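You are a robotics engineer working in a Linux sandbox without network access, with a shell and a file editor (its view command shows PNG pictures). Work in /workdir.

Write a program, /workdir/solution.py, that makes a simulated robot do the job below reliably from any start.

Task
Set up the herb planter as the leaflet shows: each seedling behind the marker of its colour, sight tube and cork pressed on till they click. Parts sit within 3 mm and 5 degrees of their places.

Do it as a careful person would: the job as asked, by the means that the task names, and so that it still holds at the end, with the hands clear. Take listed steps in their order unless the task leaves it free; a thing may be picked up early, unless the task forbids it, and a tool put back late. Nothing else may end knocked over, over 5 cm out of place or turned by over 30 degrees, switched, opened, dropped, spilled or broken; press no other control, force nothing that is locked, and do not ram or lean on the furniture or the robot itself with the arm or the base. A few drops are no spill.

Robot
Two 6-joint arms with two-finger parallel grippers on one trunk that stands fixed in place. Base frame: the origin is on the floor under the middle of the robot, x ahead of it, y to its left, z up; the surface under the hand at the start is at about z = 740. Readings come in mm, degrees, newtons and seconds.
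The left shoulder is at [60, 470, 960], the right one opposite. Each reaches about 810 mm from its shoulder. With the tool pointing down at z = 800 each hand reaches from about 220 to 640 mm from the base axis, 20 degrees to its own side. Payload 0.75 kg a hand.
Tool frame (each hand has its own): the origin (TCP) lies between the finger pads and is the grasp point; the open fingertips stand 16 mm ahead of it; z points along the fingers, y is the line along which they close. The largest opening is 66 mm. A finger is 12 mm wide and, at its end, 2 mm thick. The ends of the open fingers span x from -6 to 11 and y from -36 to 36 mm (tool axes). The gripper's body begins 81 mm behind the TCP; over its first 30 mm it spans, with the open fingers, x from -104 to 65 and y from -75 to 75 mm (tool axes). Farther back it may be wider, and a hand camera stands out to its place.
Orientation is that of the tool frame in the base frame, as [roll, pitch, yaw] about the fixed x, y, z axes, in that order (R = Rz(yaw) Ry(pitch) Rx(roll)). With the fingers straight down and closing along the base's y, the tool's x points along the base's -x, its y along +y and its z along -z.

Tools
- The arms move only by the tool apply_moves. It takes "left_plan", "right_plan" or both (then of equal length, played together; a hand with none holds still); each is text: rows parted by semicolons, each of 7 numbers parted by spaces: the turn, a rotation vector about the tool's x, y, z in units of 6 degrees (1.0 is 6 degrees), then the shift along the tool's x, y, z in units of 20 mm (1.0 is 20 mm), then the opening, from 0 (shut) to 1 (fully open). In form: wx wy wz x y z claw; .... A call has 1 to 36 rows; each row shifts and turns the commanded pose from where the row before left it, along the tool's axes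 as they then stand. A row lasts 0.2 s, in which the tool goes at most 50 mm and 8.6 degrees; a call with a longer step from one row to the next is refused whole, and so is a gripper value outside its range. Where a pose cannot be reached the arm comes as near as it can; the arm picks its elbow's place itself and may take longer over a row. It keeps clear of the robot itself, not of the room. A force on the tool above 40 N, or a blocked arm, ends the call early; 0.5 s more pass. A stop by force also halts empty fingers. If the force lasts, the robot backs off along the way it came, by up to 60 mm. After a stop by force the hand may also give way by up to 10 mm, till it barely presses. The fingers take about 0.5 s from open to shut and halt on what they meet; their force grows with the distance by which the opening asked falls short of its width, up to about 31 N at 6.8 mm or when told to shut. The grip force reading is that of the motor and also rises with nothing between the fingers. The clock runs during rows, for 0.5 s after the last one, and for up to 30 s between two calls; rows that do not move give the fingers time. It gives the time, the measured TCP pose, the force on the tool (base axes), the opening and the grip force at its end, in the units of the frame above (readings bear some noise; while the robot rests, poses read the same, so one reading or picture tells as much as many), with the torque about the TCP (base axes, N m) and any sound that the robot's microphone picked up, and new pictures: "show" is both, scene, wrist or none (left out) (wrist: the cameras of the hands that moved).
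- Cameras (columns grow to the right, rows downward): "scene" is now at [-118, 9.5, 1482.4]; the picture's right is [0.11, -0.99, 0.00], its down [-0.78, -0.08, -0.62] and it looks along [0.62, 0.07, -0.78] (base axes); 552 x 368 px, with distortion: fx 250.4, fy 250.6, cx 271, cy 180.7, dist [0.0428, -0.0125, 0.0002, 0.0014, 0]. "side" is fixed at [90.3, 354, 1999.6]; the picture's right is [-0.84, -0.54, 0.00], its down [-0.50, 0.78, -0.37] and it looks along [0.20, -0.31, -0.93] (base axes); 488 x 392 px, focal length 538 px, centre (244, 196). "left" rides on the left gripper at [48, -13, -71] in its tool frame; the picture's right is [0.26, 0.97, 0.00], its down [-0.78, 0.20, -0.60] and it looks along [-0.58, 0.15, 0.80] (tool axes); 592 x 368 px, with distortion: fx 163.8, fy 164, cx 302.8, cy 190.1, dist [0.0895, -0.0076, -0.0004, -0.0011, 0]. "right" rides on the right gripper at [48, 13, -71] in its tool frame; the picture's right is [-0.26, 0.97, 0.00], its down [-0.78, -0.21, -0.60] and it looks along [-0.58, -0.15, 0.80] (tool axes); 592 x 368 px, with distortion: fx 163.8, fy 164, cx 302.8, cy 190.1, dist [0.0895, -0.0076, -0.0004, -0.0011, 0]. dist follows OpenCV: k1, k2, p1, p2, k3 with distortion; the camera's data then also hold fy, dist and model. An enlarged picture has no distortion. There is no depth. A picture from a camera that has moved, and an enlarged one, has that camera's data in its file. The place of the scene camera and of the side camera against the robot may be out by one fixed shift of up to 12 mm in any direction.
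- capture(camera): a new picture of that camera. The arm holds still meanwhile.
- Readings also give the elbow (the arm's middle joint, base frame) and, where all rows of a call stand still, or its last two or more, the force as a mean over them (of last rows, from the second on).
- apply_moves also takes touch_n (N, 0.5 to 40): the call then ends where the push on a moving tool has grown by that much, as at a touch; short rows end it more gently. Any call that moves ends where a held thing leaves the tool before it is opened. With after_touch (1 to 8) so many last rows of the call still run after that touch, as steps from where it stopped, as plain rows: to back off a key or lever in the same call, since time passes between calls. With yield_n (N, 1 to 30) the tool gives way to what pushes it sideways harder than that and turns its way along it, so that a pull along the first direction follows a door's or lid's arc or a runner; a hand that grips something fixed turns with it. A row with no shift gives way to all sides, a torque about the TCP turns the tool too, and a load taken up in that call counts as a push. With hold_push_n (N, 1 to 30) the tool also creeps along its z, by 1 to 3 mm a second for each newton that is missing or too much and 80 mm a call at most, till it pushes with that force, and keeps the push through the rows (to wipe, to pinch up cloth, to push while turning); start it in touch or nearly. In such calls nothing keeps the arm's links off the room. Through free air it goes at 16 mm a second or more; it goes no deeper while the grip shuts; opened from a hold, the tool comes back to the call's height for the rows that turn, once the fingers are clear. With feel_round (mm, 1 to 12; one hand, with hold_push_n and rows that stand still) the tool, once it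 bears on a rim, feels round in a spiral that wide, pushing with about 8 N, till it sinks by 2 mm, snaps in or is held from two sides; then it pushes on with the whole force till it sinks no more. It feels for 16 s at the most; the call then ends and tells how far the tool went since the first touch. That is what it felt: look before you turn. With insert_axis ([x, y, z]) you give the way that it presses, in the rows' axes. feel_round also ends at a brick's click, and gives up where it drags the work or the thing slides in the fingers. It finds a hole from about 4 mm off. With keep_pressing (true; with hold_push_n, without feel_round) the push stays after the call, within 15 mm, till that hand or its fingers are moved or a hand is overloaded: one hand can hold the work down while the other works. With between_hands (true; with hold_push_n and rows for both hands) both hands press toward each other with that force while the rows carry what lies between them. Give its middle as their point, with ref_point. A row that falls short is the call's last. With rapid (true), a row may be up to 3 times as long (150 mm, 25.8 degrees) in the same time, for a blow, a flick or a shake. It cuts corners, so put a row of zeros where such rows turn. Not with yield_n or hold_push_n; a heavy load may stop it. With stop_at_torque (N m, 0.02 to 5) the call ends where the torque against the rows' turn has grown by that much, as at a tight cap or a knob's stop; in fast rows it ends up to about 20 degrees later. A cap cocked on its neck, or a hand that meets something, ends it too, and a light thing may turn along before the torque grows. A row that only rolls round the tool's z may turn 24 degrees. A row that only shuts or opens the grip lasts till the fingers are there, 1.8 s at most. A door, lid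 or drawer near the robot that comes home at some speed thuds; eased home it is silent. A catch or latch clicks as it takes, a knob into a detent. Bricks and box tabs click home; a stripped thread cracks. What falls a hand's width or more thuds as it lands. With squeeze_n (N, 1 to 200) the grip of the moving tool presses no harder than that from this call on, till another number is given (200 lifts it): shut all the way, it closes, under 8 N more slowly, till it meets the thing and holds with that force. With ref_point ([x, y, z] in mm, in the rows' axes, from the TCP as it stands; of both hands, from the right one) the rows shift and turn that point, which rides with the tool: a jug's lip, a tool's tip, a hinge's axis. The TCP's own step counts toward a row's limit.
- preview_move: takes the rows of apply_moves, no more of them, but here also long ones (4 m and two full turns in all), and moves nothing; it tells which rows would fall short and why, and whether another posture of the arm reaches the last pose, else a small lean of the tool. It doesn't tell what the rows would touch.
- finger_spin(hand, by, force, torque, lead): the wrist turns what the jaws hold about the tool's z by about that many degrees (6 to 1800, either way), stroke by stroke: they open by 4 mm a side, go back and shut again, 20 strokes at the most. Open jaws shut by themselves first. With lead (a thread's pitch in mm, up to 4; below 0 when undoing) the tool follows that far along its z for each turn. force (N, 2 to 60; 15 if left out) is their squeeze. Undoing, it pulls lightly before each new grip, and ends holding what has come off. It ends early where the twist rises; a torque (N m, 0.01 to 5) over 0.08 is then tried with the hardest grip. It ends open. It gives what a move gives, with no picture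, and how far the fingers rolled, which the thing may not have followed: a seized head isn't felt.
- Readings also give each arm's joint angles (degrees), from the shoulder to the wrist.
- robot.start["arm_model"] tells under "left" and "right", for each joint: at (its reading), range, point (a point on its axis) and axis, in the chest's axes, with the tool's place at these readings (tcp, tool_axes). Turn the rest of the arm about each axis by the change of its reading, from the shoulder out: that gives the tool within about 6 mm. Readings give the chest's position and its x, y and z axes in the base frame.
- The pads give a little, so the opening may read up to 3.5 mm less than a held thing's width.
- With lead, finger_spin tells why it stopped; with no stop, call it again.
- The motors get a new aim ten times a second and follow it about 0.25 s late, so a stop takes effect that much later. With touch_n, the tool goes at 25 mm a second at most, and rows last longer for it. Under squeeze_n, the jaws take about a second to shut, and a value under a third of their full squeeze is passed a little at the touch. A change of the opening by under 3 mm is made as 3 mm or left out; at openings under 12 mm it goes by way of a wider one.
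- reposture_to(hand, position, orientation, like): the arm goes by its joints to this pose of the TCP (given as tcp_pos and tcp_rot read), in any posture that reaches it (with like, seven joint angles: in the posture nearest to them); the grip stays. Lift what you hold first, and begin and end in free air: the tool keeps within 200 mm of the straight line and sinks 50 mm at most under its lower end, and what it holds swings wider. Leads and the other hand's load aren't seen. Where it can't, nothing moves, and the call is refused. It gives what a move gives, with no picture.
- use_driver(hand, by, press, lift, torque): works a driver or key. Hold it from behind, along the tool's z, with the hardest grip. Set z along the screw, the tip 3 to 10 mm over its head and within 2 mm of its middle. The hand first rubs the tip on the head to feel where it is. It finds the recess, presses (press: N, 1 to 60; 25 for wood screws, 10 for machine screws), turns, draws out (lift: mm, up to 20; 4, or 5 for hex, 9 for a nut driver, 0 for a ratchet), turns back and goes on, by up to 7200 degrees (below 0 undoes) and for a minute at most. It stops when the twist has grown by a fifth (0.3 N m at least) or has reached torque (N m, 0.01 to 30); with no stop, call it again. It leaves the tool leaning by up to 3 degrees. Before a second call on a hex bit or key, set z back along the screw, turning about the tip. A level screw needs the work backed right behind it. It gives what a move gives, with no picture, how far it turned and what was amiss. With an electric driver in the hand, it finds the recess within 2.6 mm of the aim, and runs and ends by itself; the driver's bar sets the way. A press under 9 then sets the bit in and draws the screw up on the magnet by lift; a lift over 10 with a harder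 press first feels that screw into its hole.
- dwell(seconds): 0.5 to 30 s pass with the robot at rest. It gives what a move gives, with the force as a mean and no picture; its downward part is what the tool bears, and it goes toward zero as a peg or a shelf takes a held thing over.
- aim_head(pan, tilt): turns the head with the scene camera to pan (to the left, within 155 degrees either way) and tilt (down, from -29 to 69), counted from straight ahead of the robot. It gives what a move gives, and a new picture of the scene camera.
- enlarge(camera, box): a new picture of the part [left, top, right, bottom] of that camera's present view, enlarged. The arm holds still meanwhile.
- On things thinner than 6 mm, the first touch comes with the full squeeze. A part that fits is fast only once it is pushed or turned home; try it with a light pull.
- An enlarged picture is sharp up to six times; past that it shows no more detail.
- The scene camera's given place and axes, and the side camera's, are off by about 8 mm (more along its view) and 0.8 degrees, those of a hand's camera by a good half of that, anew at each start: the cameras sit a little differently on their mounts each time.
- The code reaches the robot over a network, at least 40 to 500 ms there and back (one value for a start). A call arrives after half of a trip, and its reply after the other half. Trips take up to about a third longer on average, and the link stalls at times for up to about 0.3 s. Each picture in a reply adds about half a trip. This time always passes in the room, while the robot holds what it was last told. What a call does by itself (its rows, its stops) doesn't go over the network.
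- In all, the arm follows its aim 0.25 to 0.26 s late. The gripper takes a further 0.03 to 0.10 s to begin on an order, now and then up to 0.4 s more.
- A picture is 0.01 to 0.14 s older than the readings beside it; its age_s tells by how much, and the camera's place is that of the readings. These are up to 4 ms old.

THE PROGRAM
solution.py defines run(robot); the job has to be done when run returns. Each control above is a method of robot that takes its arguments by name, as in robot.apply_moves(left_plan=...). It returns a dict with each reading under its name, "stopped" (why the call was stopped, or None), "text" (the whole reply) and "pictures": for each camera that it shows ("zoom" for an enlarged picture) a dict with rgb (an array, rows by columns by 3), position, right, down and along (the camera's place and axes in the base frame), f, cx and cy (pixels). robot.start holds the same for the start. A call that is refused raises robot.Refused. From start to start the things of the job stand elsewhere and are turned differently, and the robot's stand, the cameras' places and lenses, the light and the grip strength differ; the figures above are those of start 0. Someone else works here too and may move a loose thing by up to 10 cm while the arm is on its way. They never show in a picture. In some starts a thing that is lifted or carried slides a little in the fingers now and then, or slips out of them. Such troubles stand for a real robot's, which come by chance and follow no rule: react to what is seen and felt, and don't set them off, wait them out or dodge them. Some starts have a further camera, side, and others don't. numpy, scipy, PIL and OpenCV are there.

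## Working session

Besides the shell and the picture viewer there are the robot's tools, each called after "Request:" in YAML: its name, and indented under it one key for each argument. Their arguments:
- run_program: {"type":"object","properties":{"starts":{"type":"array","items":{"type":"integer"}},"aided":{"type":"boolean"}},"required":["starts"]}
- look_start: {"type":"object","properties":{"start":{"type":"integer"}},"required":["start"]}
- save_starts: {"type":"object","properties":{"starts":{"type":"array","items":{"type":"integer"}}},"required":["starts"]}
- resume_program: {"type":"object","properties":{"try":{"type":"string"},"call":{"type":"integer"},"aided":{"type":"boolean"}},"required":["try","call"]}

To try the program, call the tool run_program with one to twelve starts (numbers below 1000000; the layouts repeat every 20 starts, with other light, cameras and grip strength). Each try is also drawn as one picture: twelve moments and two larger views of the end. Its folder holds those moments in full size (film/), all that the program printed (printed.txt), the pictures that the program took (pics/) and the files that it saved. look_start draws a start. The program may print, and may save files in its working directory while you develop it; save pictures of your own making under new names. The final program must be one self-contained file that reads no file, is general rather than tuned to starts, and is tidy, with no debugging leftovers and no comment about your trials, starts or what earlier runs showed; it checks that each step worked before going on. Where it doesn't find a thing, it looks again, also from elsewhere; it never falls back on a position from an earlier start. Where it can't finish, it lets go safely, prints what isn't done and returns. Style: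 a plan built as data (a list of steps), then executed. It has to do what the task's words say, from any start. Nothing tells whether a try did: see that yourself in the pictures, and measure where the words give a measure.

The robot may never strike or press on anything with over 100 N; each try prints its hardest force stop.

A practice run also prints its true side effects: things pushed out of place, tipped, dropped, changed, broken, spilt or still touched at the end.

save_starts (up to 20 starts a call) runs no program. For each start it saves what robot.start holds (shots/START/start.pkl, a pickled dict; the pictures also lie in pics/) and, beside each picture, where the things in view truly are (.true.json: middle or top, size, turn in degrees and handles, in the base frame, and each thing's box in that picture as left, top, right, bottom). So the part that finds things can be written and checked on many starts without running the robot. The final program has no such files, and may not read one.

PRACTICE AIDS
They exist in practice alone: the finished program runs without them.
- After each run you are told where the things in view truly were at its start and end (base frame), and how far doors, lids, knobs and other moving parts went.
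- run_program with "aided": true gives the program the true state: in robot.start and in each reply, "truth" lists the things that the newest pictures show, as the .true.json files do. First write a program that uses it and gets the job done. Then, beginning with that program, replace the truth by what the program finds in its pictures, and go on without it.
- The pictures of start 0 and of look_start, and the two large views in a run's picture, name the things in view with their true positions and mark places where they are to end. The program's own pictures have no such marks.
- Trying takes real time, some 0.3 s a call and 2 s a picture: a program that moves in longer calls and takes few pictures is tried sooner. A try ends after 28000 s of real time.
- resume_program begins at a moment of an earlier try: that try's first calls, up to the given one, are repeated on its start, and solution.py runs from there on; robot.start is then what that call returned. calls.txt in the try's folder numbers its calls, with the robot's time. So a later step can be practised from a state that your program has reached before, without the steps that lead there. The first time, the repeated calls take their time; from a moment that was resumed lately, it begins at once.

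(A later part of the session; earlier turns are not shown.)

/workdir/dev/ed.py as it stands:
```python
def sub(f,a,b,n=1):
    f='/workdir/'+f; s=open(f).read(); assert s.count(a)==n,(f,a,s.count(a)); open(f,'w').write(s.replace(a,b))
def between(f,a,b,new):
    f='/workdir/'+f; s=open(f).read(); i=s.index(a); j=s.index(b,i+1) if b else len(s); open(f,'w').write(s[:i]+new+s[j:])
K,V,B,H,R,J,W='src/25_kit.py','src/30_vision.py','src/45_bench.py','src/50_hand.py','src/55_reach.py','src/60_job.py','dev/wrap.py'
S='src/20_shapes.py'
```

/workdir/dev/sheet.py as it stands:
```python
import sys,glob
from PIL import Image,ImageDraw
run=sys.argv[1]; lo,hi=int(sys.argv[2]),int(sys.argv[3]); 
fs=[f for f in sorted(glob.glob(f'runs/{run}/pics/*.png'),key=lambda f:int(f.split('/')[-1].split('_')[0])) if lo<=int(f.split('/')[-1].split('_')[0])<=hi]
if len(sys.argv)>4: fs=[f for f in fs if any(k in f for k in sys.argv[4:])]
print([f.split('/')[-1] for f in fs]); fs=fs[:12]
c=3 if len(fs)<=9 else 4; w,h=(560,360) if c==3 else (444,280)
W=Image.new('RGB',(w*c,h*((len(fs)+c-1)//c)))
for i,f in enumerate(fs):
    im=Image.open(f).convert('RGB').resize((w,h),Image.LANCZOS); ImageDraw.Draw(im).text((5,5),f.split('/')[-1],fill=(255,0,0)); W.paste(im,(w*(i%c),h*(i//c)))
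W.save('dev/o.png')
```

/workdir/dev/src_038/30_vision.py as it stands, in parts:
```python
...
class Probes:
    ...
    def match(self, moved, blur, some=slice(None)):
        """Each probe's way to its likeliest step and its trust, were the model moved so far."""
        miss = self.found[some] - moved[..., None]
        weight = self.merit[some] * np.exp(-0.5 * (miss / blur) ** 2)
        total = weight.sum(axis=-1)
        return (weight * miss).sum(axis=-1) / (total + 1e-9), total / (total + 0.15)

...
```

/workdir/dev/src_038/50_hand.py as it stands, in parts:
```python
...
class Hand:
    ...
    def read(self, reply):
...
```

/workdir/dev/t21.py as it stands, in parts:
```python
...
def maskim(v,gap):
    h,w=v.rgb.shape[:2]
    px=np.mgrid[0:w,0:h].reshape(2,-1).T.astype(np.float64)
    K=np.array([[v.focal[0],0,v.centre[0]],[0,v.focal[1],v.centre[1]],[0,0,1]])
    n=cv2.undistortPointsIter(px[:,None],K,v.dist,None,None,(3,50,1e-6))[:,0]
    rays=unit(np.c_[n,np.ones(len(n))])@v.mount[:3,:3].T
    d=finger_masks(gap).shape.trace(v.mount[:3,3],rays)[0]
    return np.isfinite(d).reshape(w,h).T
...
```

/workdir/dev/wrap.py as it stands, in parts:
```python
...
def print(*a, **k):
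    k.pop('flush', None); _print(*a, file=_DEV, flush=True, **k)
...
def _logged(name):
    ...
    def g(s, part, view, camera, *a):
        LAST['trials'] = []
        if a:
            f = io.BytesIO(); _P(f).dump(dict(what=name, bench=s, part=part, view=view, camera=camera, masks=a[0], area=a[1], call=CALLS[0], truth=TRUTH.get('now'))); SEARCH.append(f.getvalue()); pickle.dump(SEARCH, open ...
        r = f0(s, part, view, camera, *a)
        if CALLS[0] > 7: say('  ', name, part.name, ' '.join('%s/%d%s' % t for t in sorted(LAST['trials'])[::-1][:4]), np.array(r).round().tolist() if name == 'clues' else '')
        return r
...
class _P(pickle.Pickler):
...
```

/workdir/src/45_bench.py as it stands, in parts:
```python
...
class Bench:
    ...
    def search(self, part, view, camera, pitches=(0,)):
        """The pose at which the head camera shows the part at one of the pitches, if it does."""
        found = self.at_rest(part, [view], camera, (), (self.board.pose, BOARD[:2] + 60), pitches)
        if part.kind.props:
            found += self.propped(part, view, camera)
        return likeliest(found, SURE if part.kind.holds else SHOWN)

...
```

```bash
cd /workdir && python3 - <<'P'
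import sys; sys.path.insert(0,'dev')
from ed import *
sub(W,"        if a:\n            f = io.BytesIO(); _P(f).dump(dict(what","        if len(a) > 1:\n            f = io.BytesIO(); _P(f).dump(dict(what")
P
cat > dev/mk.py <<'P'
import glob,re,sys
for d in sorted(sum((glob.glob('/workdir/runs/'+a) for a in sys.argv[1:]),[])):
    try: L=open(d+'/dev.txt').read().split('\n')
    except OSError: continue
    for i,l in enumerate(L):
        m=re.match(r'#(\d+) FETCH (\w+) marker .* lean 0 (\w+) h(-?\d+) t(\d+)',l)
        if not m or abs(int(m[4]))<4: continue
        out=[]; n=0
        for q in L[i+1:]:
            if 'FETCH' in q or 'END' in q: break
            if 'shut' in q: out.append('shut '+q.split()[-1])
            if 'PUT' in q: out.append('PUT'+re.sub(r'.*gap','',q))
            if 'line_up' in q: n+=1
            if ' off ' in q: last=re.search(r'\[.*?\]',q)[0]; first=last if not any('off' in o for o in out) else None; out+=['off'+re.sub(' +',' ',first)] if first else []
            if 'Trouble' in q: out.append(q[9:40])
        print(d[14:],m[1],m[2][:3],m[3][0],'h'+m[4],'t'+m[5],'|',' '.join(out),'n',n,'last',re.sub(' +',' ',last))
P
python3 dev/mk.py '02[69]*' '03[269]*' | cut -c1-200
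```

```text
029_start142 484 bas r h14 t35 | shut 34.2 PUT 34.2 h15 t37 off[ 5.8 -1.7 30.6 0.3 -3. 0.6] n 2 last [ 0.6 0.4 0.2 0.5 -0.5 -0.8]
029_start147 440 bas r h4 t40 | shut 34.7 PUT 34.7 h6 t43 off[ 3. 0.3 31.7 0.6 2. -0.2] n 2 last [ 1.5 0.9 0.3 -0.3 -1. -0.8]
029_start152 528 bas l h-4 t40 | shut 35.0 PUT 34.7 h-5 t41 off[-0.9 1.6 28. -0.1 0.6 -0.4] n 12 last [ 0.9 -0.5 0.6 0.2 -1.1 -1.8]
032_start186 533 bas l h-12 t45 | shut 35.0 PUT 34.6 h-12 t44 off[ 1.9 2.3 28.7 -0.2 -0.9 -0.6] n 2 last [-0.4 -0.3 0.6 0.2 -0.7 0.4]
032_start186 571 chi r h15 t50 | shut 34.3 PUT 34.3 h14 t50 off[-2.7 1.1 26.5 -0.5 2.1 0.3] n 7 last [ 0.2 0.7 -0.1 0.7 0.4 -1.1]
032_start190 497 bas l h-5 t40 | shut 34.9 PUT 34.9 h-6 t39 off[ 0.3 1.3 24.2 -1.6 -2.5 -2.2] n 2 last [ 0.1 0.7 0.3 0.7 -0. -0.1]
032_start190 534 chi r h4 t45 | shut 34.9 PUT 34.9 h6 t49 off[ 4.3 -1.2 25.1 -0.6 -3.1 -0. ] n 2 last [-0.3 0.7 0.1 0. 0.2 0.8]
036_start241 474 bas r h4 t40 | shut 34.8 PUT 34.8 h4 t43 off[ 4.1 -0.4 27. -0.4 -2. 0.2] n 3 last [ 0.8 -0.3 0.5 0.2 -0.8 0.1]
036_start246 543 bas l h-12 t45 | shut 34.7 PUT 34.7 h-11 t48 off[ 1.8 2.2 30.4 -0.7 -3.1 -1. ] n 3 last [ 1.5 -0.4 0.4 0.1 -0.8 0. ]
036_start246 590 chi r h15 t50 | shut 34.3 PUT 34.3 h14 t47 off[-2.8 -3.9 23. -1.3 4.7 -0. ] n 2 last [ 0.1 0.7 0.1 0.3 -0.2 -1.1]
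036_start246 631 chi l h-12 t45 | shut 34.7 PUT 34.7 h-11 t44 off[ 1.7 -0. 27.9 0.1 0.7 0.6] n 3 last [ 0.5 -0.8 0.1 -0.1 -0.6 -0. ]
036_start250 517 bas l h-6 t40 | shut 35.0 PUT 35.0 h-6 t39 off[-0.1 4.9 26.4 -0.3 1.4 0.3] n 3 last [ 0.3 -1. 0.6 0.2 -1.3 -0.5]
036_start250 561 chi r h4 t45 | shut 34.8 PUT 34.8 h5 t45 off[-1. 1.1 24.4 -0.5 2.5 -1.1] n 2 last [ 1. 0.2 0.2 -0.5 -0.4 0.3]
036_start252 513 bas l h-5 t40 | shut 34.9 PUT 35.5 h-7 t39 off[-0.7 0.8 28.3 -0.9 1.5 -0. ] n 2 last [ 0.1 -0.6 0.5 0.4 -0.3 -0.7]
036_start257 475 bas r h4 t40 | shut 34.7 PUT 34.7 h5 t43 off[ 4. -1.3 31.1 -0.2 2.7 -0.7] n 6 last [ 1. -0. 0.2 -0.2 -1.3 0.2]
036_start266 553 bas l h-10 t45 | shut 34.6 PUT 34.6 h-10 t51 off[ 5.3 4. 32.9 -0.7 -2.6 1.5] n 2 last [ 0.5 -0.7 0.7 -0.1 -0.6 0.3]
036_start266 594 chi r h15 t50 | shut 34.2 PUT 34.2 h14 t49 off[ 1.8 -0.1 23.7 -0.8 2.8 0.1] n 5 last [ 0.3 0.3 -0.2 0.8 0.5 -0.8]
036_start270 524 chi r h4 t45 | shut 34.9 PUT 34.9 h5 t46 off[ 1.7 0.2 22.9 -0.6 0.8 -0.2] n 5 last [ 0.2 0.5 -0. 0. 0.3 -0.2]
039_start326 567 bas l h-11 t50 | shut 34.6 PUT 34.6 h-11 t55 off[ 2. 1.1 31.5 -0.3 0. 0.4] n 2 last [ 0.5 -0.8 0.2 0.3 -0.4 -0.1]
039_start326 603 chi r h15 t50 | shut 33.8 PUT 33.8 h15 t45 off[-2.3 -2.6 26.5 -1.2 4.8 -1.7] n 2 last [-0.1 0.3 0.2 0.3 0.4 -0.5]
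039_start326 646 chi l h-11 t50 | shut 35.0 PUT 35.0 h-13 t54 off[ 0.1 4.1 29.6 0.2 -0.1 -0.6] n 2 last [ 0.4 -0.9 -0.1 -0. -0.1 0.4]
039_start330 507 chi r h5 t45 | shut 34.8 PUT 34.8 h6 t49 off[ 5.2 0.9 25.7 -0.2 -3.1 0.6] n 4 last [ 0.5 0.5 -0. -0.1 0.3 0.6]
039_start346 535 bas l h-7 t50 | shut 34.8 PUT 34.8 h-7 t54 off[-3.2 2.8 31.6 -0.7 2.1 0.5] n 2 last [ 1.1 -0.7 0.1 0.6 -1.2 -0.2]
039_start346 580 chi r h14 t50 | shut 33.4 PUT 31.0 h15 t52 off[ 3.6 -1.3 23.9 -1.8 -3.1 -12.4] the chives marker has slipped o no chives marker is in sight no chives marker is in sight n 1 last [ 3.6
039_start366 624 bas l h-10 t50 | shut 34.6 PUT 34.6 h-11 t54 off[-4.3 -0. 31. -0.3 -0.4 -0.7] n 4 last [ 0.1 -0.5 0.4 -0.1 -0.7 0.8]
039_start366 670 chi r h14 t50 | shut 33.0 the chives marker has slipped o n 1 last [ 0.1 -0.5 0.4 -0.1 -0.7 0.8]
039_start366 700 chi r h16 t50 | shut 28.8 the grip on the chives marker h n 1 last [ 0.1 -0.5 0.4 -0.1 -0.7 0.8]
039_start366 717 chi r h18 t50 | shut 33.3 PUT 33.0 h16 t48 off[-9.4 -4.7 21.1 -2.3 1.7 -2.4] the chives marker has slipped o n 1 last [-9.4 -4.7 21.1 -2.3 1.7 -2.4]
```

```bash
cd /workdir && grep -v "^ \|CRASH\|Traceback\|^Index\|^$" runs/039_start366/dev.txt | sed -n '/^#124/,$p' | grep -v "^#[0-9]* \+\(fit\|off\|line_up\|sink\|push\|shut\)" | sed -E 's/ +/ /g; s/np.float64//g' | cut -c1-130 | head -40; python3 dev/sheet.py 039_start366 125 200 zoom scene >/dev/null; ls runs/039_start366/pics | grep scene.png | tr '\n' ' '
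```

```text
#124 search cork 0.55/0r 0.42/0r 0.35/0r 0.23/0r 
#124 survey missing ['deck', 'cork'] cork 0.26
#127 search cork 0.6/0r 0.5/0r 0.36/0r 0.3/0r 
#127 survey missing ['deck', 'cork'] 
#130 search cork 0.51/0r 0.43/0r 0.42/0r 0.31/0r 
#130 survey missing ['deck', 'cork'] 
#133 search cork 0.51/0r 0.43/0r 0.33/0r 0.32/0r 
#133 survey missing ['deck', 'cork'] 
#136 search cork 0.48/0r 0.46/0r 0.37/0r 0.34/0r 
#136 survey missing ['deck', 'cork'] 
#139 search cork 0.45/0r 0.43/0r 0.37/0r 0.37/0r 
#139 survey missing ['deck', 'cork'] 
#142 search cork 0.48/0r 0.47/0r 0.37/0r 0.36/0r 
#142 survey missing ['deck', 'cork'] 
#145 search cork 0.51/0r 0.5/0r 0.39/0r 0.34/0r 
#145 survey missing ['deck', 'cork'] 
#158 search deck 0.97/0r 0.97/0a 0.63/0r 0.58/3a 
#158 search cork 0.96/0r 0.61/0r 0.5/0r 0.49/0r 
#158 survey missing [] 
#158 FETCH deck [477.9 41.9 752. ] lean 0 left h-1 t20 t 241.6
#173 PUT deck gap 53.8 h-1 t20
#225 FETCH tube [624.4 240.2 752. ] lean 0 left h-25 t25 t 334.1
#241 PUT sight tube gap 25.0 h-25 t24
#262 PRESS tube
#274 FETCH cork [555. 242.9 752. ] lean 0 left h-25 t20 t 408.9
#289 PUT stop ((-45.0), (-20.0), (0.0)) gap 30.4 h-55 t23
#300 FETCH cork [473.6 21. 752. ] lean 0 right h80 t30 t 446.2
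#315 PUT cork gap 30.4 h35 t32
#337 PRESS cork
#351 FETCH pot [394.1 236.1 752. ] lean 0 left h-115 t35 t 530.6
#368 PUT basil pot gap 51.2 h-67 t35
#392 FETCH pot [393.7 152.9 752. ] lean 0 left h-115 t35 t 603.0
#407 PUT chives pot gap 51.2 h-46 t36
#428 FETCH pot [393.2 69.6 752. ] lean 0 right h5 t40 t 660.1
#443 PUT parsley pot gap 51.2 h54 t40
#467 FETCH parsley seedling [393.5 -7.4 752. ] lean 0 right h-5 t40 t 732.2
#481 PUT parsley seedling gap 32.0 h40 t39
#503 FETCH basil seedling [393.1 -77.6 752. ] lean 0 left h-55 t30 t 795.2
#525 PUT basil seedling gap 31.7 h-60 t30
#547 FETCH chives seedling [ 392.7 -147.9 752. ] lean 0 left h-65 t40 t 879.4
000_scene.png 004_scene.png 006_scene.png 1018_scene.png 145_scene.png 148_scene.png 151_scene.png 154_scene.png 157_scene.png 160_scene.png 163_scene.png 166_scene.png 181_scene.png 745_scene.png 748_scene.png 751_scene.png 768_scene.png 792_scene.png 795_scene.png 798_scene.png 801_scene.png 804_scene.png 807_scene.png 810_scene.png 904_scene.png 914_scene.png 924_scene.png 934_scene.png 944_scene.png 
```

```bash
cd /workdir; ls; ls dev | head -100; diff -r dev/src_038 src
```

```text
dev
pics
runs
shots
solution.py
src
start0
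D.pkl
b302.pkl
ba.py
build.sh
dr
e1.py
e2.py
ed.py
exp1.py
exp2.py
exp3.py
exp4.py
exp5.py
exp6.py
exp_head.py
fin.py
finger.pkl
jl.py
lg
lib.py
mk.py
model0.py
o.png
o1.png
opt.json
pecks.py
plot.py
poses.pkl
seat.py
sheet.py
show.py
src_021
src_023
src_026
src_029
src_030
src_032
src_034
src_036
src_038
st.py
sv.py
t1.py
t10.py
t11.py
t12.py
t13.py
t14.py
t15.py
t16.py
t17.py
t2.py
t20.py
t21.py
t22.py
t23.py
t24.py
t25.py
t26.py
t3.py
t30.py
t31.py
t32.py
t33.py
t34.py
t35.py
t36.py
t37.py
t38.py
t4.py
t40.py
t41.py
t42.py
t43.py
t44.py
t45.py
t5.py
t50.py
t51.py
t52.py
t53.py
t6.py
t60.py
t61.py
t62.py
t63.py
t64.py
t65.py
t66.py
t67.py
t7.py
t70.py
t71.py
t72.py
t73.py
t74.py
t8.py
t80.py
t81.py
t82.py
diff -r dev/src_038/45_bench.py src/45_bench.py
203a204,211
>     def exposure(self, part, frame, view, camera):
>         """The share of the part, at frame, that no other part hides in the view."""
>         eye = (camera @ view.drift @ view.mount)[:3, 3]
>         rays = carry(frame, part.kind.shape.cloud()) - eye
>         others = [other.body() for other in self.known(part)]
>         depth = trace(others, np.eye(4), eye, unit(rays), 'table')[0]
>         return np.mean(depth > np.linalg.norm(rays, axis=1) - 1)
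> 
217c225,226
<             found.append((support - 0.08, frame @ spin))
---
>             if min(self.exposure(part, frame, view, camera) for view in views) > 1 / 3:
>                 found.append((support - 0.08, frame @ spin))
255,257c264,266
<     def search(self, part, view, camera):
<         """The pose at which the head camera shows the part standing, if it does."""
<         found = self.at_rest(part, [view], camera, (), (self.board.pose, BOARD[:2] + 60), [0])
---
>     def search(self, part, view, camera, pitches=(0,)):
>         """The pose at which the head camera shows the part at one of the pitches, if it does."""
>         found = self.at_rest(part, [view], camera, (), (self.board.pose, BOARD[:2] + 60), pitches)
283c292,295
<         """Checks each part's place and searches for those that are not where they were."""
---
>         """Checks each part's place and searches for those that are not where they were.
> 
>         Where a part seems to have fallen over, that place is noted for a closer look.
>         """
306a319,321
>                 elif part.pose is None and part.kind.falls:
>                     frame = self.search(part, views[0], self.fix @ view.given, part.kind.falls)
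>                     part.last = part.last if frame is None else frame
diff -r dev/src_038/55_reach.py src/55_reach.py
81c81
<     """Each way to hold a kind of part that stands upright."""
---
>     """Each way to hold a kind of part that stands upright. Fingers set awry reach in farther."""
84,85c84,85
<         axes = tool_axes(heading, tilt)
<         place = (0, y, kind.low - (FINGER @ axes[2]).min()) - axes @ PAD * (1, 1, 0)
---
>         axes, farther = tool_axes(heading, tilt), abs(np.radians(heading)) * width / 2
>         place = (farther, y, kind.low - (FINGER @ axes[2]).min()) - axes @ PAD * (1, 1, 0)
```

```bash
cd /workdir; cat src/55_reach*; cat src/25_kit*
```

```text
# ---------------------------------------------------------------------------------- reach

PAD = np.array([2.0, 0.0, 12.0])
TIP = np.array([7.0, 0.0, 16.0])
LIFT = 28.0
HOVER = 10.0
SPARE = 13.0


def tool_axes(heading, tilt):
    """The tool's axes when its fingers point down, tilted out toward heading."""
    return turn([0, 0, heading]) @ turn([0, -tilt, 0]) @ np.diag([-1.0, 1, -1])


def wires(pairs, spacing):
    return np.vstack([np.linspace(a, b, int(norm(np.subtract(b, a)) / spacing) + 2)
                      for a, b in pairs])


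def cage(low, high):
    corners = box_corners(low, high)
    return [(a, b) for a in corners for b in corners if (a < b).sum() == 1 and (a > b).sum() == 0]


FINGER = wires([((-6, 0, 16), (-26, 6.6, -50)), ((11, 0, 16), (12, 6.6, -50)),
                ((-6, 2.9, 16), (-26, 24, -50)), ((11, 2.9, 16), (21, 30, -50)),
                ((2, 2.9, 16), (0, 28, -50)), ((33, 6, -48), (33, 31, -48)),
                ((33, 6, -60), (33, 31, -60))], 3)
HOUSING = wires(cage((-30, -75, -111), (30, 75, -81)) + cage((-104, -35, -140), (-30, 35, -81))
                + cage((42, -25, -95), (65, 25, -65)) + cage((-35, -35, -200), (35, 35, -111)), 9)


def clearances(bench, points, others):
    """The least distance of the points from each of the other parts."""
    gaps = []
    for other in others:
        shape, local = other.kind.shape, carry(inverse(other.pose), points)
        near = ((local > shape.low - 30) & (local < shape.high + 30)).all(axis=1)
        gaps.append(shape.clearance(local[near]).min() if near.any() else 30.0)
    return np.array(gaps + [(points[:, 2] - bench.board.pose[2, 3] + BOARD[2]).min()])


def housing_clearances(bench, tool, others):
    """As clearances, for the gripper's body, which also keeps off the leaflet and other kits."""
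    points = carry(tool, HOUSING)
    local = carry(inverse(bench.board.pose), points)
    beside = np.maximum(local[:, 2] - 35, BOARD[1] + 20 - np.abs(local[:, 1]))
    behind = BOARD[0] + 35 + 0.15 * local[:, 2] - local[:, 0]
    return np.r_[clearances(bench, points, others), beside.min(), behind.min()]


def fingers_at(tool, gap):
    return carry(tool, np.vstack(finger_points(FINGER, gap)))


@dataclass(eq=False)
class Grip:
    """One hand on a part: the tool's pose in the part's frame and the part's width there.

    A grip that is already made has some leeway, in mm, against the limits of a planned one.
    """
    hand: Hand
    tool: np.ndarray
    width: float
    cost: float = 0.0
    spare: float = SPARE
    leeway: float = 0.0

    @property
    def opening(self):
        return min(self.width + self.spare, Hand.WIDEST)


def rise_over(part, tool):
    """How far the tool rises from its grip till its fingertips are over the part."""
    top = carry(part.pose, box_corners(part.kind.shape.low, part.kind.shape.high))[:, 2].max()
    return top - carry(tool, FINGER)[:, 2].min() + 8


def grips_on(kind, hands):
    """Each way to hold a kind of part that stands upright. Fingers set awry reach in farther."""
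    for hand, (y, width), heading, tilt in product(hands, kind.holds, kind.headings,
                                                   range(10, kind.tilt + 1, 5)):
        axes, farther = tool_axes(heading, tilt), abs(np.radians(heading)) * width / 2
        place = (farther, y, kind.low - (FINGER @ axes[2]).min()) - axes @ PAD * (1, 1, 0)
        yield Grip(hand, pose(place, axes), width,
                   ((tilt - 20) / 45) ** 2 + abs(heading) / 12 + abs(y) / 200)


def fallen_grips_on(kind, hands):
    """Each way to hold a kind of part that has fallen over. The fingertips may graze the ground."""
    for hand, (y, width), pitch, heading, tilt in product(hands, kind.holds, kind.falls, (0, 180),
                                                          range(-35, 46, 10)):
        rest, axes = kind.shape.pitched(pitch), tool_axes(heading, tilt)
        place = carry(rest, (0, y, kind.low + 8)) - axes @ PAD
        place[2] = max(place[2], -(FINGER @ axes[2]).min())
        yield Grip(hand, inverse(rest) @ pose(place, axes), width, (tilt / 60) ** 2)


def pinches_on(part, hands):
    """Random ways to take a part from above, squarely, by whatever piece comes between the jaws."""
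    random, shape = np.random.default_rng(), part.kind.shape
    points = carry(part.pose, shape.cloud(2))
    for hand in hands * 2000:
        spin = random.uniform(0, 360) if part.kind.round else random.choice((0, 180))
        across = part.pose[:3, :3] @ turn(spin * UP)[:, random.integers(3)] * random.choice((1, -1))
        along, tilt = unit(np.cross(UP, across)), random.uniform(-45, 45)
        axes = np.c_[along, across, np.cross(along, across)] @ turn([0, tilt, 0])
        place = random.choice(points) - axes @ PAD
        place[2] = max(place[2] - random.uniform(0, 9),
                       points[:, 2].min() - (FINGER @ axes[2]).min() + 15 * abs(across[2]))
        local = (points - place) @ axes
        local = local[(np.abs(local[:, 0] - PAD[0]) < 7) & (local[:, 2] < TIP[2] - 2)]
        if len(local) < 4 or abs(across[2]) > 0.65:
            continue
        ends = local[[local[:, 1].argmin(), local[:, 1].argmax()]]
        tool = inverse(part.pose) @ pose(place + across * ends[:, 1].mean(), axes)
        skew, width, _ = np.abs(ends[1] - ends[0])
        bite = TIP[2] - ends[:, 2].max()
        grip = Grip(hand, tool, width, skew / 12 + 3 / bite + (tilt / 45) ** 2
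                    + norm(carry(tool, PAD) - shape.middle) / 40, 9)
        if min(width, bite) > 3 and shape.clearance(fingers_at(tool, grip.opening)).min() > 2:
            yield grip


def touches_on(kind, hands):
    """Each way to set the shut fingertips on the top of a kind of part."""
    for hand, tilt in product(hands, range(5, 46, 5)):
        axes = tool_axes(0, tilt)
        yield Grip(hand, pose(kind.shape.high[2] * UP - axes @ TIP, axes), 0, (tilt / 30) ** 2, 0)


def posture_cost(grip, tool, rise):
    """Grows with a stretched arm, a straight or twisted wrist and a flat tool."""
    hand = grip.hand
    stretch = max(norm(hand.gauge.arm(raised(tool, height))) for height in (0, rise))
    if stretch > hand.LONGEST + grip.leeway:
        return np.inf
    angles, limits = hand.gauge.posture(tool), hand.chain.limits
    spare = np.minimum(angles - limits[:, 0], limits[:, 1] - angles) / (5, 1, 1, 8, 8, 8)
    return np.exp((stretch - hand.LONGEST) / 10) + np.exp((18 - angles[4]) / 6) \
        + (angles[3] / 100) ** 2 + (angles[5] / 150) ** 2 + np.exp(4 - 2 * spare.min()) \
        + (max(128 - lean_of(tool), 0) / 10) ** 2


def crowding_cost(bench, part, grip, tool, graze):
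    """Grows as the open fingers, raised by graze, or the gripper's body come near other things."""
    others = bench.known(part)
    fingers = clearances(bench, fingers_at(raised(tool, graze), grip.opening), others)
    housing = housing_clearances(bench, tool, others)
    if min(fingers.min() - 0.8, housing.min() - 5) < -grip.leeway:
        return np.inf
    return np.exp(-fingers / 2.5).sum() + 2 * np.exp(-housing / 6).sum()


def stances(bench, part, frame, grips, rise):
    """For each grip on the part at frame: its least cost, and the part's spin that gives that."""
    spins = yaws(0, 175, 10) if part.kind.round and abs(frame[2, 2]) > 0.7 else [np.eye(4)]
    table = dict.fromkeys(grips, (np.inf, None))
    for grip in table:
        for cost, spin in sorted(((posture_cost(grip, frame @ spin @ grip.tool, rise), spin)
                                  for spin in spins), key=FIRST):
            if cost >= min(table[grip][0], 30):
                break
            cost += crowding_cost(bench, part, grip, frame @ spin @ grip.tool,
                                  3 if fallen(frame) else 1.4)
            table[grip] = min(table[grip], (cost, spin), key=FIRST)
    return table


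def stops(bench, part, attitudes, berths=(), margin=12):
    """Steps to free places where the part could wait, each with the part's attitude there."""
    shape = part.kind.shape
    places = [(replace(step, name='stop'), np.eye(4)) for step in berths]
    places += [(Step('stop', part.name, 'board', tuple(spot), 5), attitude) for spot, attitude
               in product(sorted(lattice(np.eye(4), BOARD[:2] - 35, 45), key=norm), attitudes)]
    for step, attitude in places:
        frame = bench.seat(step) @ attitude
        others = bench.known(part, bench.board, bench.placed(step.base))
        edges = np.vstack([carry(other.pose, other.kind.shape.cloud())
                           for other in [bench.board, *others]])
        gaps = clearances(bench, carry(frame, shape.cloud()), others)[:-1]
        if min([*gaps, shape.clearance(carry(inverse(frame), edges)).min()]) > margin:
            yield step, attitude


def next_carry(bench, hands, part, step):
    """The best carry toward the step's place, if any: straight there, or to a stop for a new grip.

    Returns the grip, the part's spin in it, the step that it ends with and the attitude there.
    """
    kind, holders = part.kind, [hand for hand in hands if hand.part is part]
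    lying = fallen(part.last if holders else part.pose)
    grips = [*grips_on(kind, hands), *fallen_grips_on(kind, hands * int(lying))]
    rise = max(kind.shape.high[2] - kind.low + 7, LIFT)
    starts = {Grip(hand, inverse(hand.hold), hand.held_gap, leeway=3): (0, np.eye(4))
              for hand in holders} or stances(bench, part, part.pose, grips, rise)
    starts = {grip: start for grip, start in starts.items() if start[0] < np.inf}
    attitudes = [np.eye(4)] * kind.stands + [kind.shape.pitched(pitch, yaw) for pitch, yaw in
                                             product(kind.falls[:int(lying)], range(0, 360, 30))]
    places = stops(bench, part, attitudes, [] if kind.stands else bench.berths(part))
    best, rest = (np.inf, None), {}
    for tried, (place, attitude) in enumerate(chain([(step, np.eye(4))], places)):
        if best[0] < 3.15 + 0.15 * tried or tried > 120 or not starts:
            break
        table = stances(bench, part, bench.seat(place) @ attitude, [*grips, *starts],
                        max(rise, place.clear + HOVER))
        onward = 2 + min(table[grip][0] + rest[grip] for grip in grips) if rest else 0
        costs = {grip: grip.cost + cost + onward for grip, (cost, _) in table.items()}
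        rest = {grip: min(costs[grip], rest.get(grip, np.inf)) for grip in grips}
        for grip, (cost, spin) in starts.items():
            if cost + costs[grip] < best[0]:
                best = (cost + costs[grip], (grip, spin, place, attitude @ table[grip][1]))
    return best[1]


def righted(kind, axes):
    """These axes of a part, turned toward the nearest way in which it rests: fully, then less."""
    rests = [kind.shape.pitched(pitch) @ spin for pitch, spin
             in product((0,) * kind.stands + kind.falls, yaws(0, 180, 10 if kind.round else 180))]
    top = max((axes @ rest[2, :3] for rest in rests), key=lambda top: top[2])
    way = unit(np.cross(top, UP)) * np.degrees(np.arccos(min(top[2], 1)))
    return [turn(share * way) @ axes for share in (1, 0.7, 0.4, 0)]


def way_out(bench, hands, part):
    """A pinch on a part that lies too awkwardly for a proper grip, and its pose in the open."""
    def cost(grip, frame):
        posture = grip.cost + posture_cost(grip, frame @ grip.tool, LIFT)
        return posture if posture > 9 else \
            posture + crowding_cost(bench, part, grip, frame @ grip.tool, 1)

    ranked = sorted(((cost(grip, part.pose), grip) for grip in pinches_on(part, hands)), key=FIRST)
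    turned = righted(part.kind, (inverse(bench.board.pose) @ part.pose)[:3, :3])
    for margin, axes in product((26, 8), turned):
        attitudes = [raised(part.kind.shape.resting(turn(yaw * UP) @ axes), 3)
                     for yaw in (0, 45, -45, 90, -90)]
        frames = [bench.seat(step) @ attitude
                  for step, attitude in stops(bench, part, attitudes, margin=margin)]
        for (start, grip), frame in product(ranked[:12], frames):
            if start + cost(grip, frame) < 9:
                return grip, frame
    raise Trouble(f'no hand can get at the {part.name}')


def lift_for(bench, hand):
    """How far the hand has to rise for the part in it to come free."""
    points = carry(hand.pose @ hand.hold, hand.part.kind.shape.cloud())
    return next((height for height in np.arange(LIFT, 90, 8)
                 if clearances(bench, points + height * UP, bench.known()).min() > 3), LIFT)


def within_reach(hand, frame):
    """The frame, drawn toward the shoulder till the arm reaches it."""
    while norm(hand.gauge.arm(frame)) > hand.LONGEST:
        frame = pose(frame[:3, 3] - 3 * unit(hand.gauge.arm(frame) * (1, 1, 0)), frame[:3, :3])
    return frame


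def way_to(bench, hand, goal):
    """Three stretches of joint angles (up, across, down) that keep clear of all that is mapped."""
    others, ways = bench.known(), []

    def over(frame, height):
        return within_reach(hand, raised(frame, max(height - frame[2, 3], 0)))

    def gap(angles):
        tool = hand.gauge.pose(angles)
        points = fingers_at(tool, hand.gap if hand.part else max(hand.gap, hand.opening))
        if hand.part:
            points = np.vstack([points, carry(tool @ hand.hold, hand.part.kind.shape.cloud())])
        return min(clearances(bench, points, others).min(),
                   housing_clearances(bench, tool, others).min())

    lowest = min(hand.pose[2, 3], goal[2, 3])
    ends = max(6 - gap(hand.angles), 0)
    bows = (0, 0.3 * norm((goal - hand.pose)[:2, 3])) if hand.part else (0,)
    for height, bow in product(np.arange(lowest + 10, lowest + 200, 20), bows):
        up = hand.line(hand.angles, over(hand.pose, height), 20)
        across = hand.swing(up[-1], over(goal, height), 30 if hand.part else 35, bow)
        down = hand.line(across[-1], goal, 15)
        between = [(a + b) / 2 for a, b in zip([up[-1], *across], across)]
        least = min(min(map(gap, across + between)) - 8, min(map(gap, up + down)) + ends)
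        ways.append((least, [up, across, down]))
        if least > 5:
            break
    return max(ways, key=FIRST)[1]
# ---------------------------------------------------------------------------------- the kit

TABLE = 740.0
BOARD = np.array([170.0, 235.0, 12.0])
PITCH = 70.0
WELL, FILLER, POCKET = (0.0, 123.3), (0.0, -123.3), -44.6
HERBS = {'basil': ('purple', 77), 'chives': ('yellow', 90), 'parsley': ('orange', 70)}


def board_shape():
    """The potting board, with the rack for the markers and the stand for the float."""
    xs, ys, rack = (-BOARD[0], BOARD[0]), (-BOARD[1], BOARD[1]), ((-60, 120), (-223, -187.3))
    shape = Shape().box('board', xs, ys, (-BOARD[2], 0)).frame(xs, ys, 0, 12)
    shape.box('walnut', *rack, (0, 16)).frame(*rack, 16, 4).frame(*rack, 0, 4)
    return shape.lathe('walnut', [(17.8, 0), (17.8, 12.3), (11.3, 12.3), (11.3, 0)], (0, 1, 2),
                       at=(-40, 200))


def trough_shape():
    shape = Shape().box('blue', (-31, 31), (-146, 146), (0, 4))
    for sign in (1, -1):
        shape.box('blue', (sign * 30.7, sign * 36.8), (-150, 150), (0, 51))
        shape.box('blue', (-35, 35), (sign * 146.3, sign * 152.3), (0, 51))
        shape.box('blue', (sign * 26.5, sign * 30.7), (-146.3, 146.3), (0, 44))
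        shape.box('blue', (-31, 31), (sign * 141.3, sign * 146.3), (0, 44))
    for height in (0, 51):
        shape.frame((-36.8, 36.8), (-152.3, 152.3), height, 8)
    shape.frame((-30.7, 30.7), (-146.3, 146.3), 51).frame((-26.5, 26.5), (-141.3, 141.3), 44)
    shape.lathe('blue', [(14.7, 4), (14.7, 30.3), (11.8, 30.3), (11.8, 4)], (1, 2), at=WELL)
    rims = [((-50.9, -36.8), 11.8, 22), ((-50.9, -36.8), 11.8, 46), ((-47.5, -41.7), 7, 46),
            ((-47.5, -41.7), 7, 22)]
    for y in (PITCH, 0, -PITCH):
        corners = np.array([[(xs[end], y + sign * half, z) for xs, half, z in rims]
                            for end, sign in ((0, -1), (0, 1), (1, 1), (1, -1), (0, -1))])
        for start, end, shown in zip(corners, corners[1:], ((0, 1, 2), (1, 2), (2,), (1, 2))):
            shape.hull('blue', [*start, *end])
            for rim in shown:
                shape.line(start[rim], end[rim])
    return shape


def deck_shape():
    holes = [(0, y, 21.6) for y in (PITCH, 0, -PITCH)] + [(*FILLER, 11.75)]
    shape = Shape().box('bamboo', (-30, 30), (-145, 145), (0, 15), holes)
    for height in (0, 15):
        shape.frame((-30, 30), (-145, 145), height, 4)
    for x, y, radius in holes:
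        shape.lathe('bamboo', [(radius, 0), (radius, 15)], (0, 1), at=(x, y))
    return shape.lathe('bamboo', [(8.4, 15), (8.4, 21), (7.5, 23), (5.6, 23), (5.6, 0)], (1, 3),
                       at=WELL)


def float_shape():
    shape = Shape().lathe('white', [(0, 0), (10, 0), (10, 17), (3.8, 20)], (2,), (1,))
    return shape.lathe('red', [(3.8, 20), (3.8, 63), (2.5, 65.3), (0, 66)], (0,), (0,))


def tube_shape():
    shape = Shape().lathe('glass', [(12.85, 0.4), (12.85, 43.8), (11, 45), (0, 45)], (0, 1), (0,))
    for stuff, height in (('ink', 12.1), ('blue', 34.1)):
        shape.lathe(stuff, [(12.95, height), (12.95, height + 1.2)], (0, 1))
    return shape


def cork_shape():
    return Shape().lathe('cork', [(0, 0), (10.7, 0.3), (11.7, 11.8), (16, 11.8), (16, 24),
                                  (15, 25.5), (0, 26)], (1, 3, 5), (1, 3))


def pot_shape():
    return Shape().lathe('clay', [(0, 0), (18.2, 0.3), (21, 26.3), (26, 26.3), (26, 38),
                                  (17.2, 37.6), (15, 4), (0, 4)], (1, 3, 4, 5), (1, 3))


def seedling_shape(colour, height):
    shape = Shape().lathe(colour, [(0, 0), (14.3, 0.5), (16.1, 20), (16.8, 49), (15.3, 50)],
                          (1, 4), (1, 2))
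    shape.lathe('soil', [(15.3, 50), (0, 50)])
    return shape.lathe('unknown', [(6, 50), (16, 65), (16, height), (0, height)])


def marker_shape(colour):
    half, shape = [(4.5, 0), (6, 3), (6, 30), (18, 32), (18, 54)], Shape()
    for piece in (half[:3], half[2:]):
        shape.hull(colour, [(x, sign * y, z)
                            for x in (-2, 2) for sign in (1, -1) for y, z in piece])
    outline = half + [(-y, z) for y, z in half[::-1]] + half[:1]
    for x, (start, end) in product((-2, 2), zip(outline, outline[1:])):
        shape.line((x, *start), (x, *end))
    return shape


@dataclass(eq=False)
class Kind:
    """A sort of part and how to hold it.

    The fingertips reach down to the height low, and lean by tilt at the most. Each of the holds is
    (y, width): where along the part they close and how wide it is there. A part that is not round
    may be gripped awry by the headings. falls are the pitches at which it may lie when it has been
    dropped. floor is the half size and the height of a face on which other parts may land. sockets
    are places on the board that keep it upright. Each of the props is (place, pitches, favour): a
    way in which it may come to rest on the trough, and how much that counts in a search.
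    """
    shape: Shape
    colour: str
    low: float = 0.0
    holds: tuple = ()
    squeeze: float = 200.0
    tilt: int = 45
    round: bool = False
    headings: tuple = (0,)
    falls: tuple = ()
    floor: tuple = None
    sockets: tuple = ()
    props: tuple = ()

    @property
    def stands(self):
        return self.round or not self.sockets


KINDS = {
    'trough': Kind(trough_shape(), 'blue', floor=(30, 146, 4)),
    'board': Kind(board_shape(), 'board', floor=(*BOARD[:2], 0)),
    'deck': Kind(deck_shape(), 'bamboo', 7.2,
                 ((PITCH / 2, 28), (-PITCH / 2, 28), (118, 54), (-118, 54)),
                 tilt=30, floor=(30, 145, 15),
                 props=(((-10, 0, 52), (-8, 0, 8), 0.1), ((-75, 0, 0), range(-90, -19, 14), -0.1))),
    'pot': Kind(pot_shape(), 'clay', 28.2, ((0, 52),), 14, round=True, falls=(73, 180)),
    **{f'{herb} seedling': Kind(seedling_shape(colour, height), colour, 37.2, ((0, 33),), 14,
                                round=True, falls=(87,))
       for herb, (colour, height) in HERBS.items()},
    **{f'{herb} marker': Kind(marker_shape(colour), colour, 35, ((0, 36),), tilt=70,
                              headings=(-15, -10, -5, 0, 5, 10, 15), falls=(90,),
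                              sockets=((-40, -205), (30, -205), (100, -205)))
       for herb, (colour, _) in HERBS.items()},
    'float': Kind(float_shape(), 'red', 49, ((0, 7),), 14, round=True, falls=(90,),
                  sockets=((-40, 200),)),
    'tube': Kind(tube_shape(), 'glass', 21, ((0, 26),), round=True, falls=(90, 180)),
    'cork': Kind(cork_shape(), 'cork', 15.4, ((0, 32),), round=True, falls=(90, 180)),
}


@dataclass(eq=False)
class Step:
    """One step of the leaflet: a part of this kind goes to the place at, in the frame of base.

    clear is the height over that seat at which the part is free of the base. Each of the gates is
    (height, depth, slant): there the part meets an opening, and it is in once it has sunk by that
    depth. A long part is slanted, so that its end (that far from its middle) goes in first. sights
    are points of the base to look at, where the part hides its place.
    """
    name: str
    kind: str
    base: str
    at: tuple
    clear: float
    gates: tuple = ()
    end: float = 0.0
    sights: tuple = ()
    clicks: bool = False


ROW = (('basil', PITCH), ('chives', 0.0), ('parsley', -PITCH))
PLAN = [
    Step('float', 'float', 'trough', (*WELL, 7), 44, ((23.5, 6, 0),)),
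    Step('deck', 'deck', 'trough', (0, 0, 44), 30, ((29, 6, 0), (7, 4.5, 2)), end=145,
         sights=((-40, PITCH, 50), (-40, -PITCH, 50))),
    Step('sight tube', 'tube', 'deck', (*WELL, 16.5), 14, ((6.5, 4, 0),), clicks=True),
    Step('cork', 'cork', 'deck', (*FILLER, 4), 11, ((11, 5, 0),), clicks=True),
    *[Step(f'{herb} pot', 'pot', 'deck', (0, y, -10.3), 26, ((25.5, 6, 0),)) for herb, y in ROW],
    *[Step(f'{herb} seedling', f'{herb} seedling', f'{herb} pot', (0, 0, 4.5), 34, ((33, 6, 0),))
      for herb, _ in sorted(ROW, key=lambda entry: HERBS[entry[0]][1])],
    *[Step(f'{herb} marker', f'{herb} marker', 'trough', (POCKET, y, 28), 18, ((18, 8, 0),))
      for herb, y in ROW],
]
```

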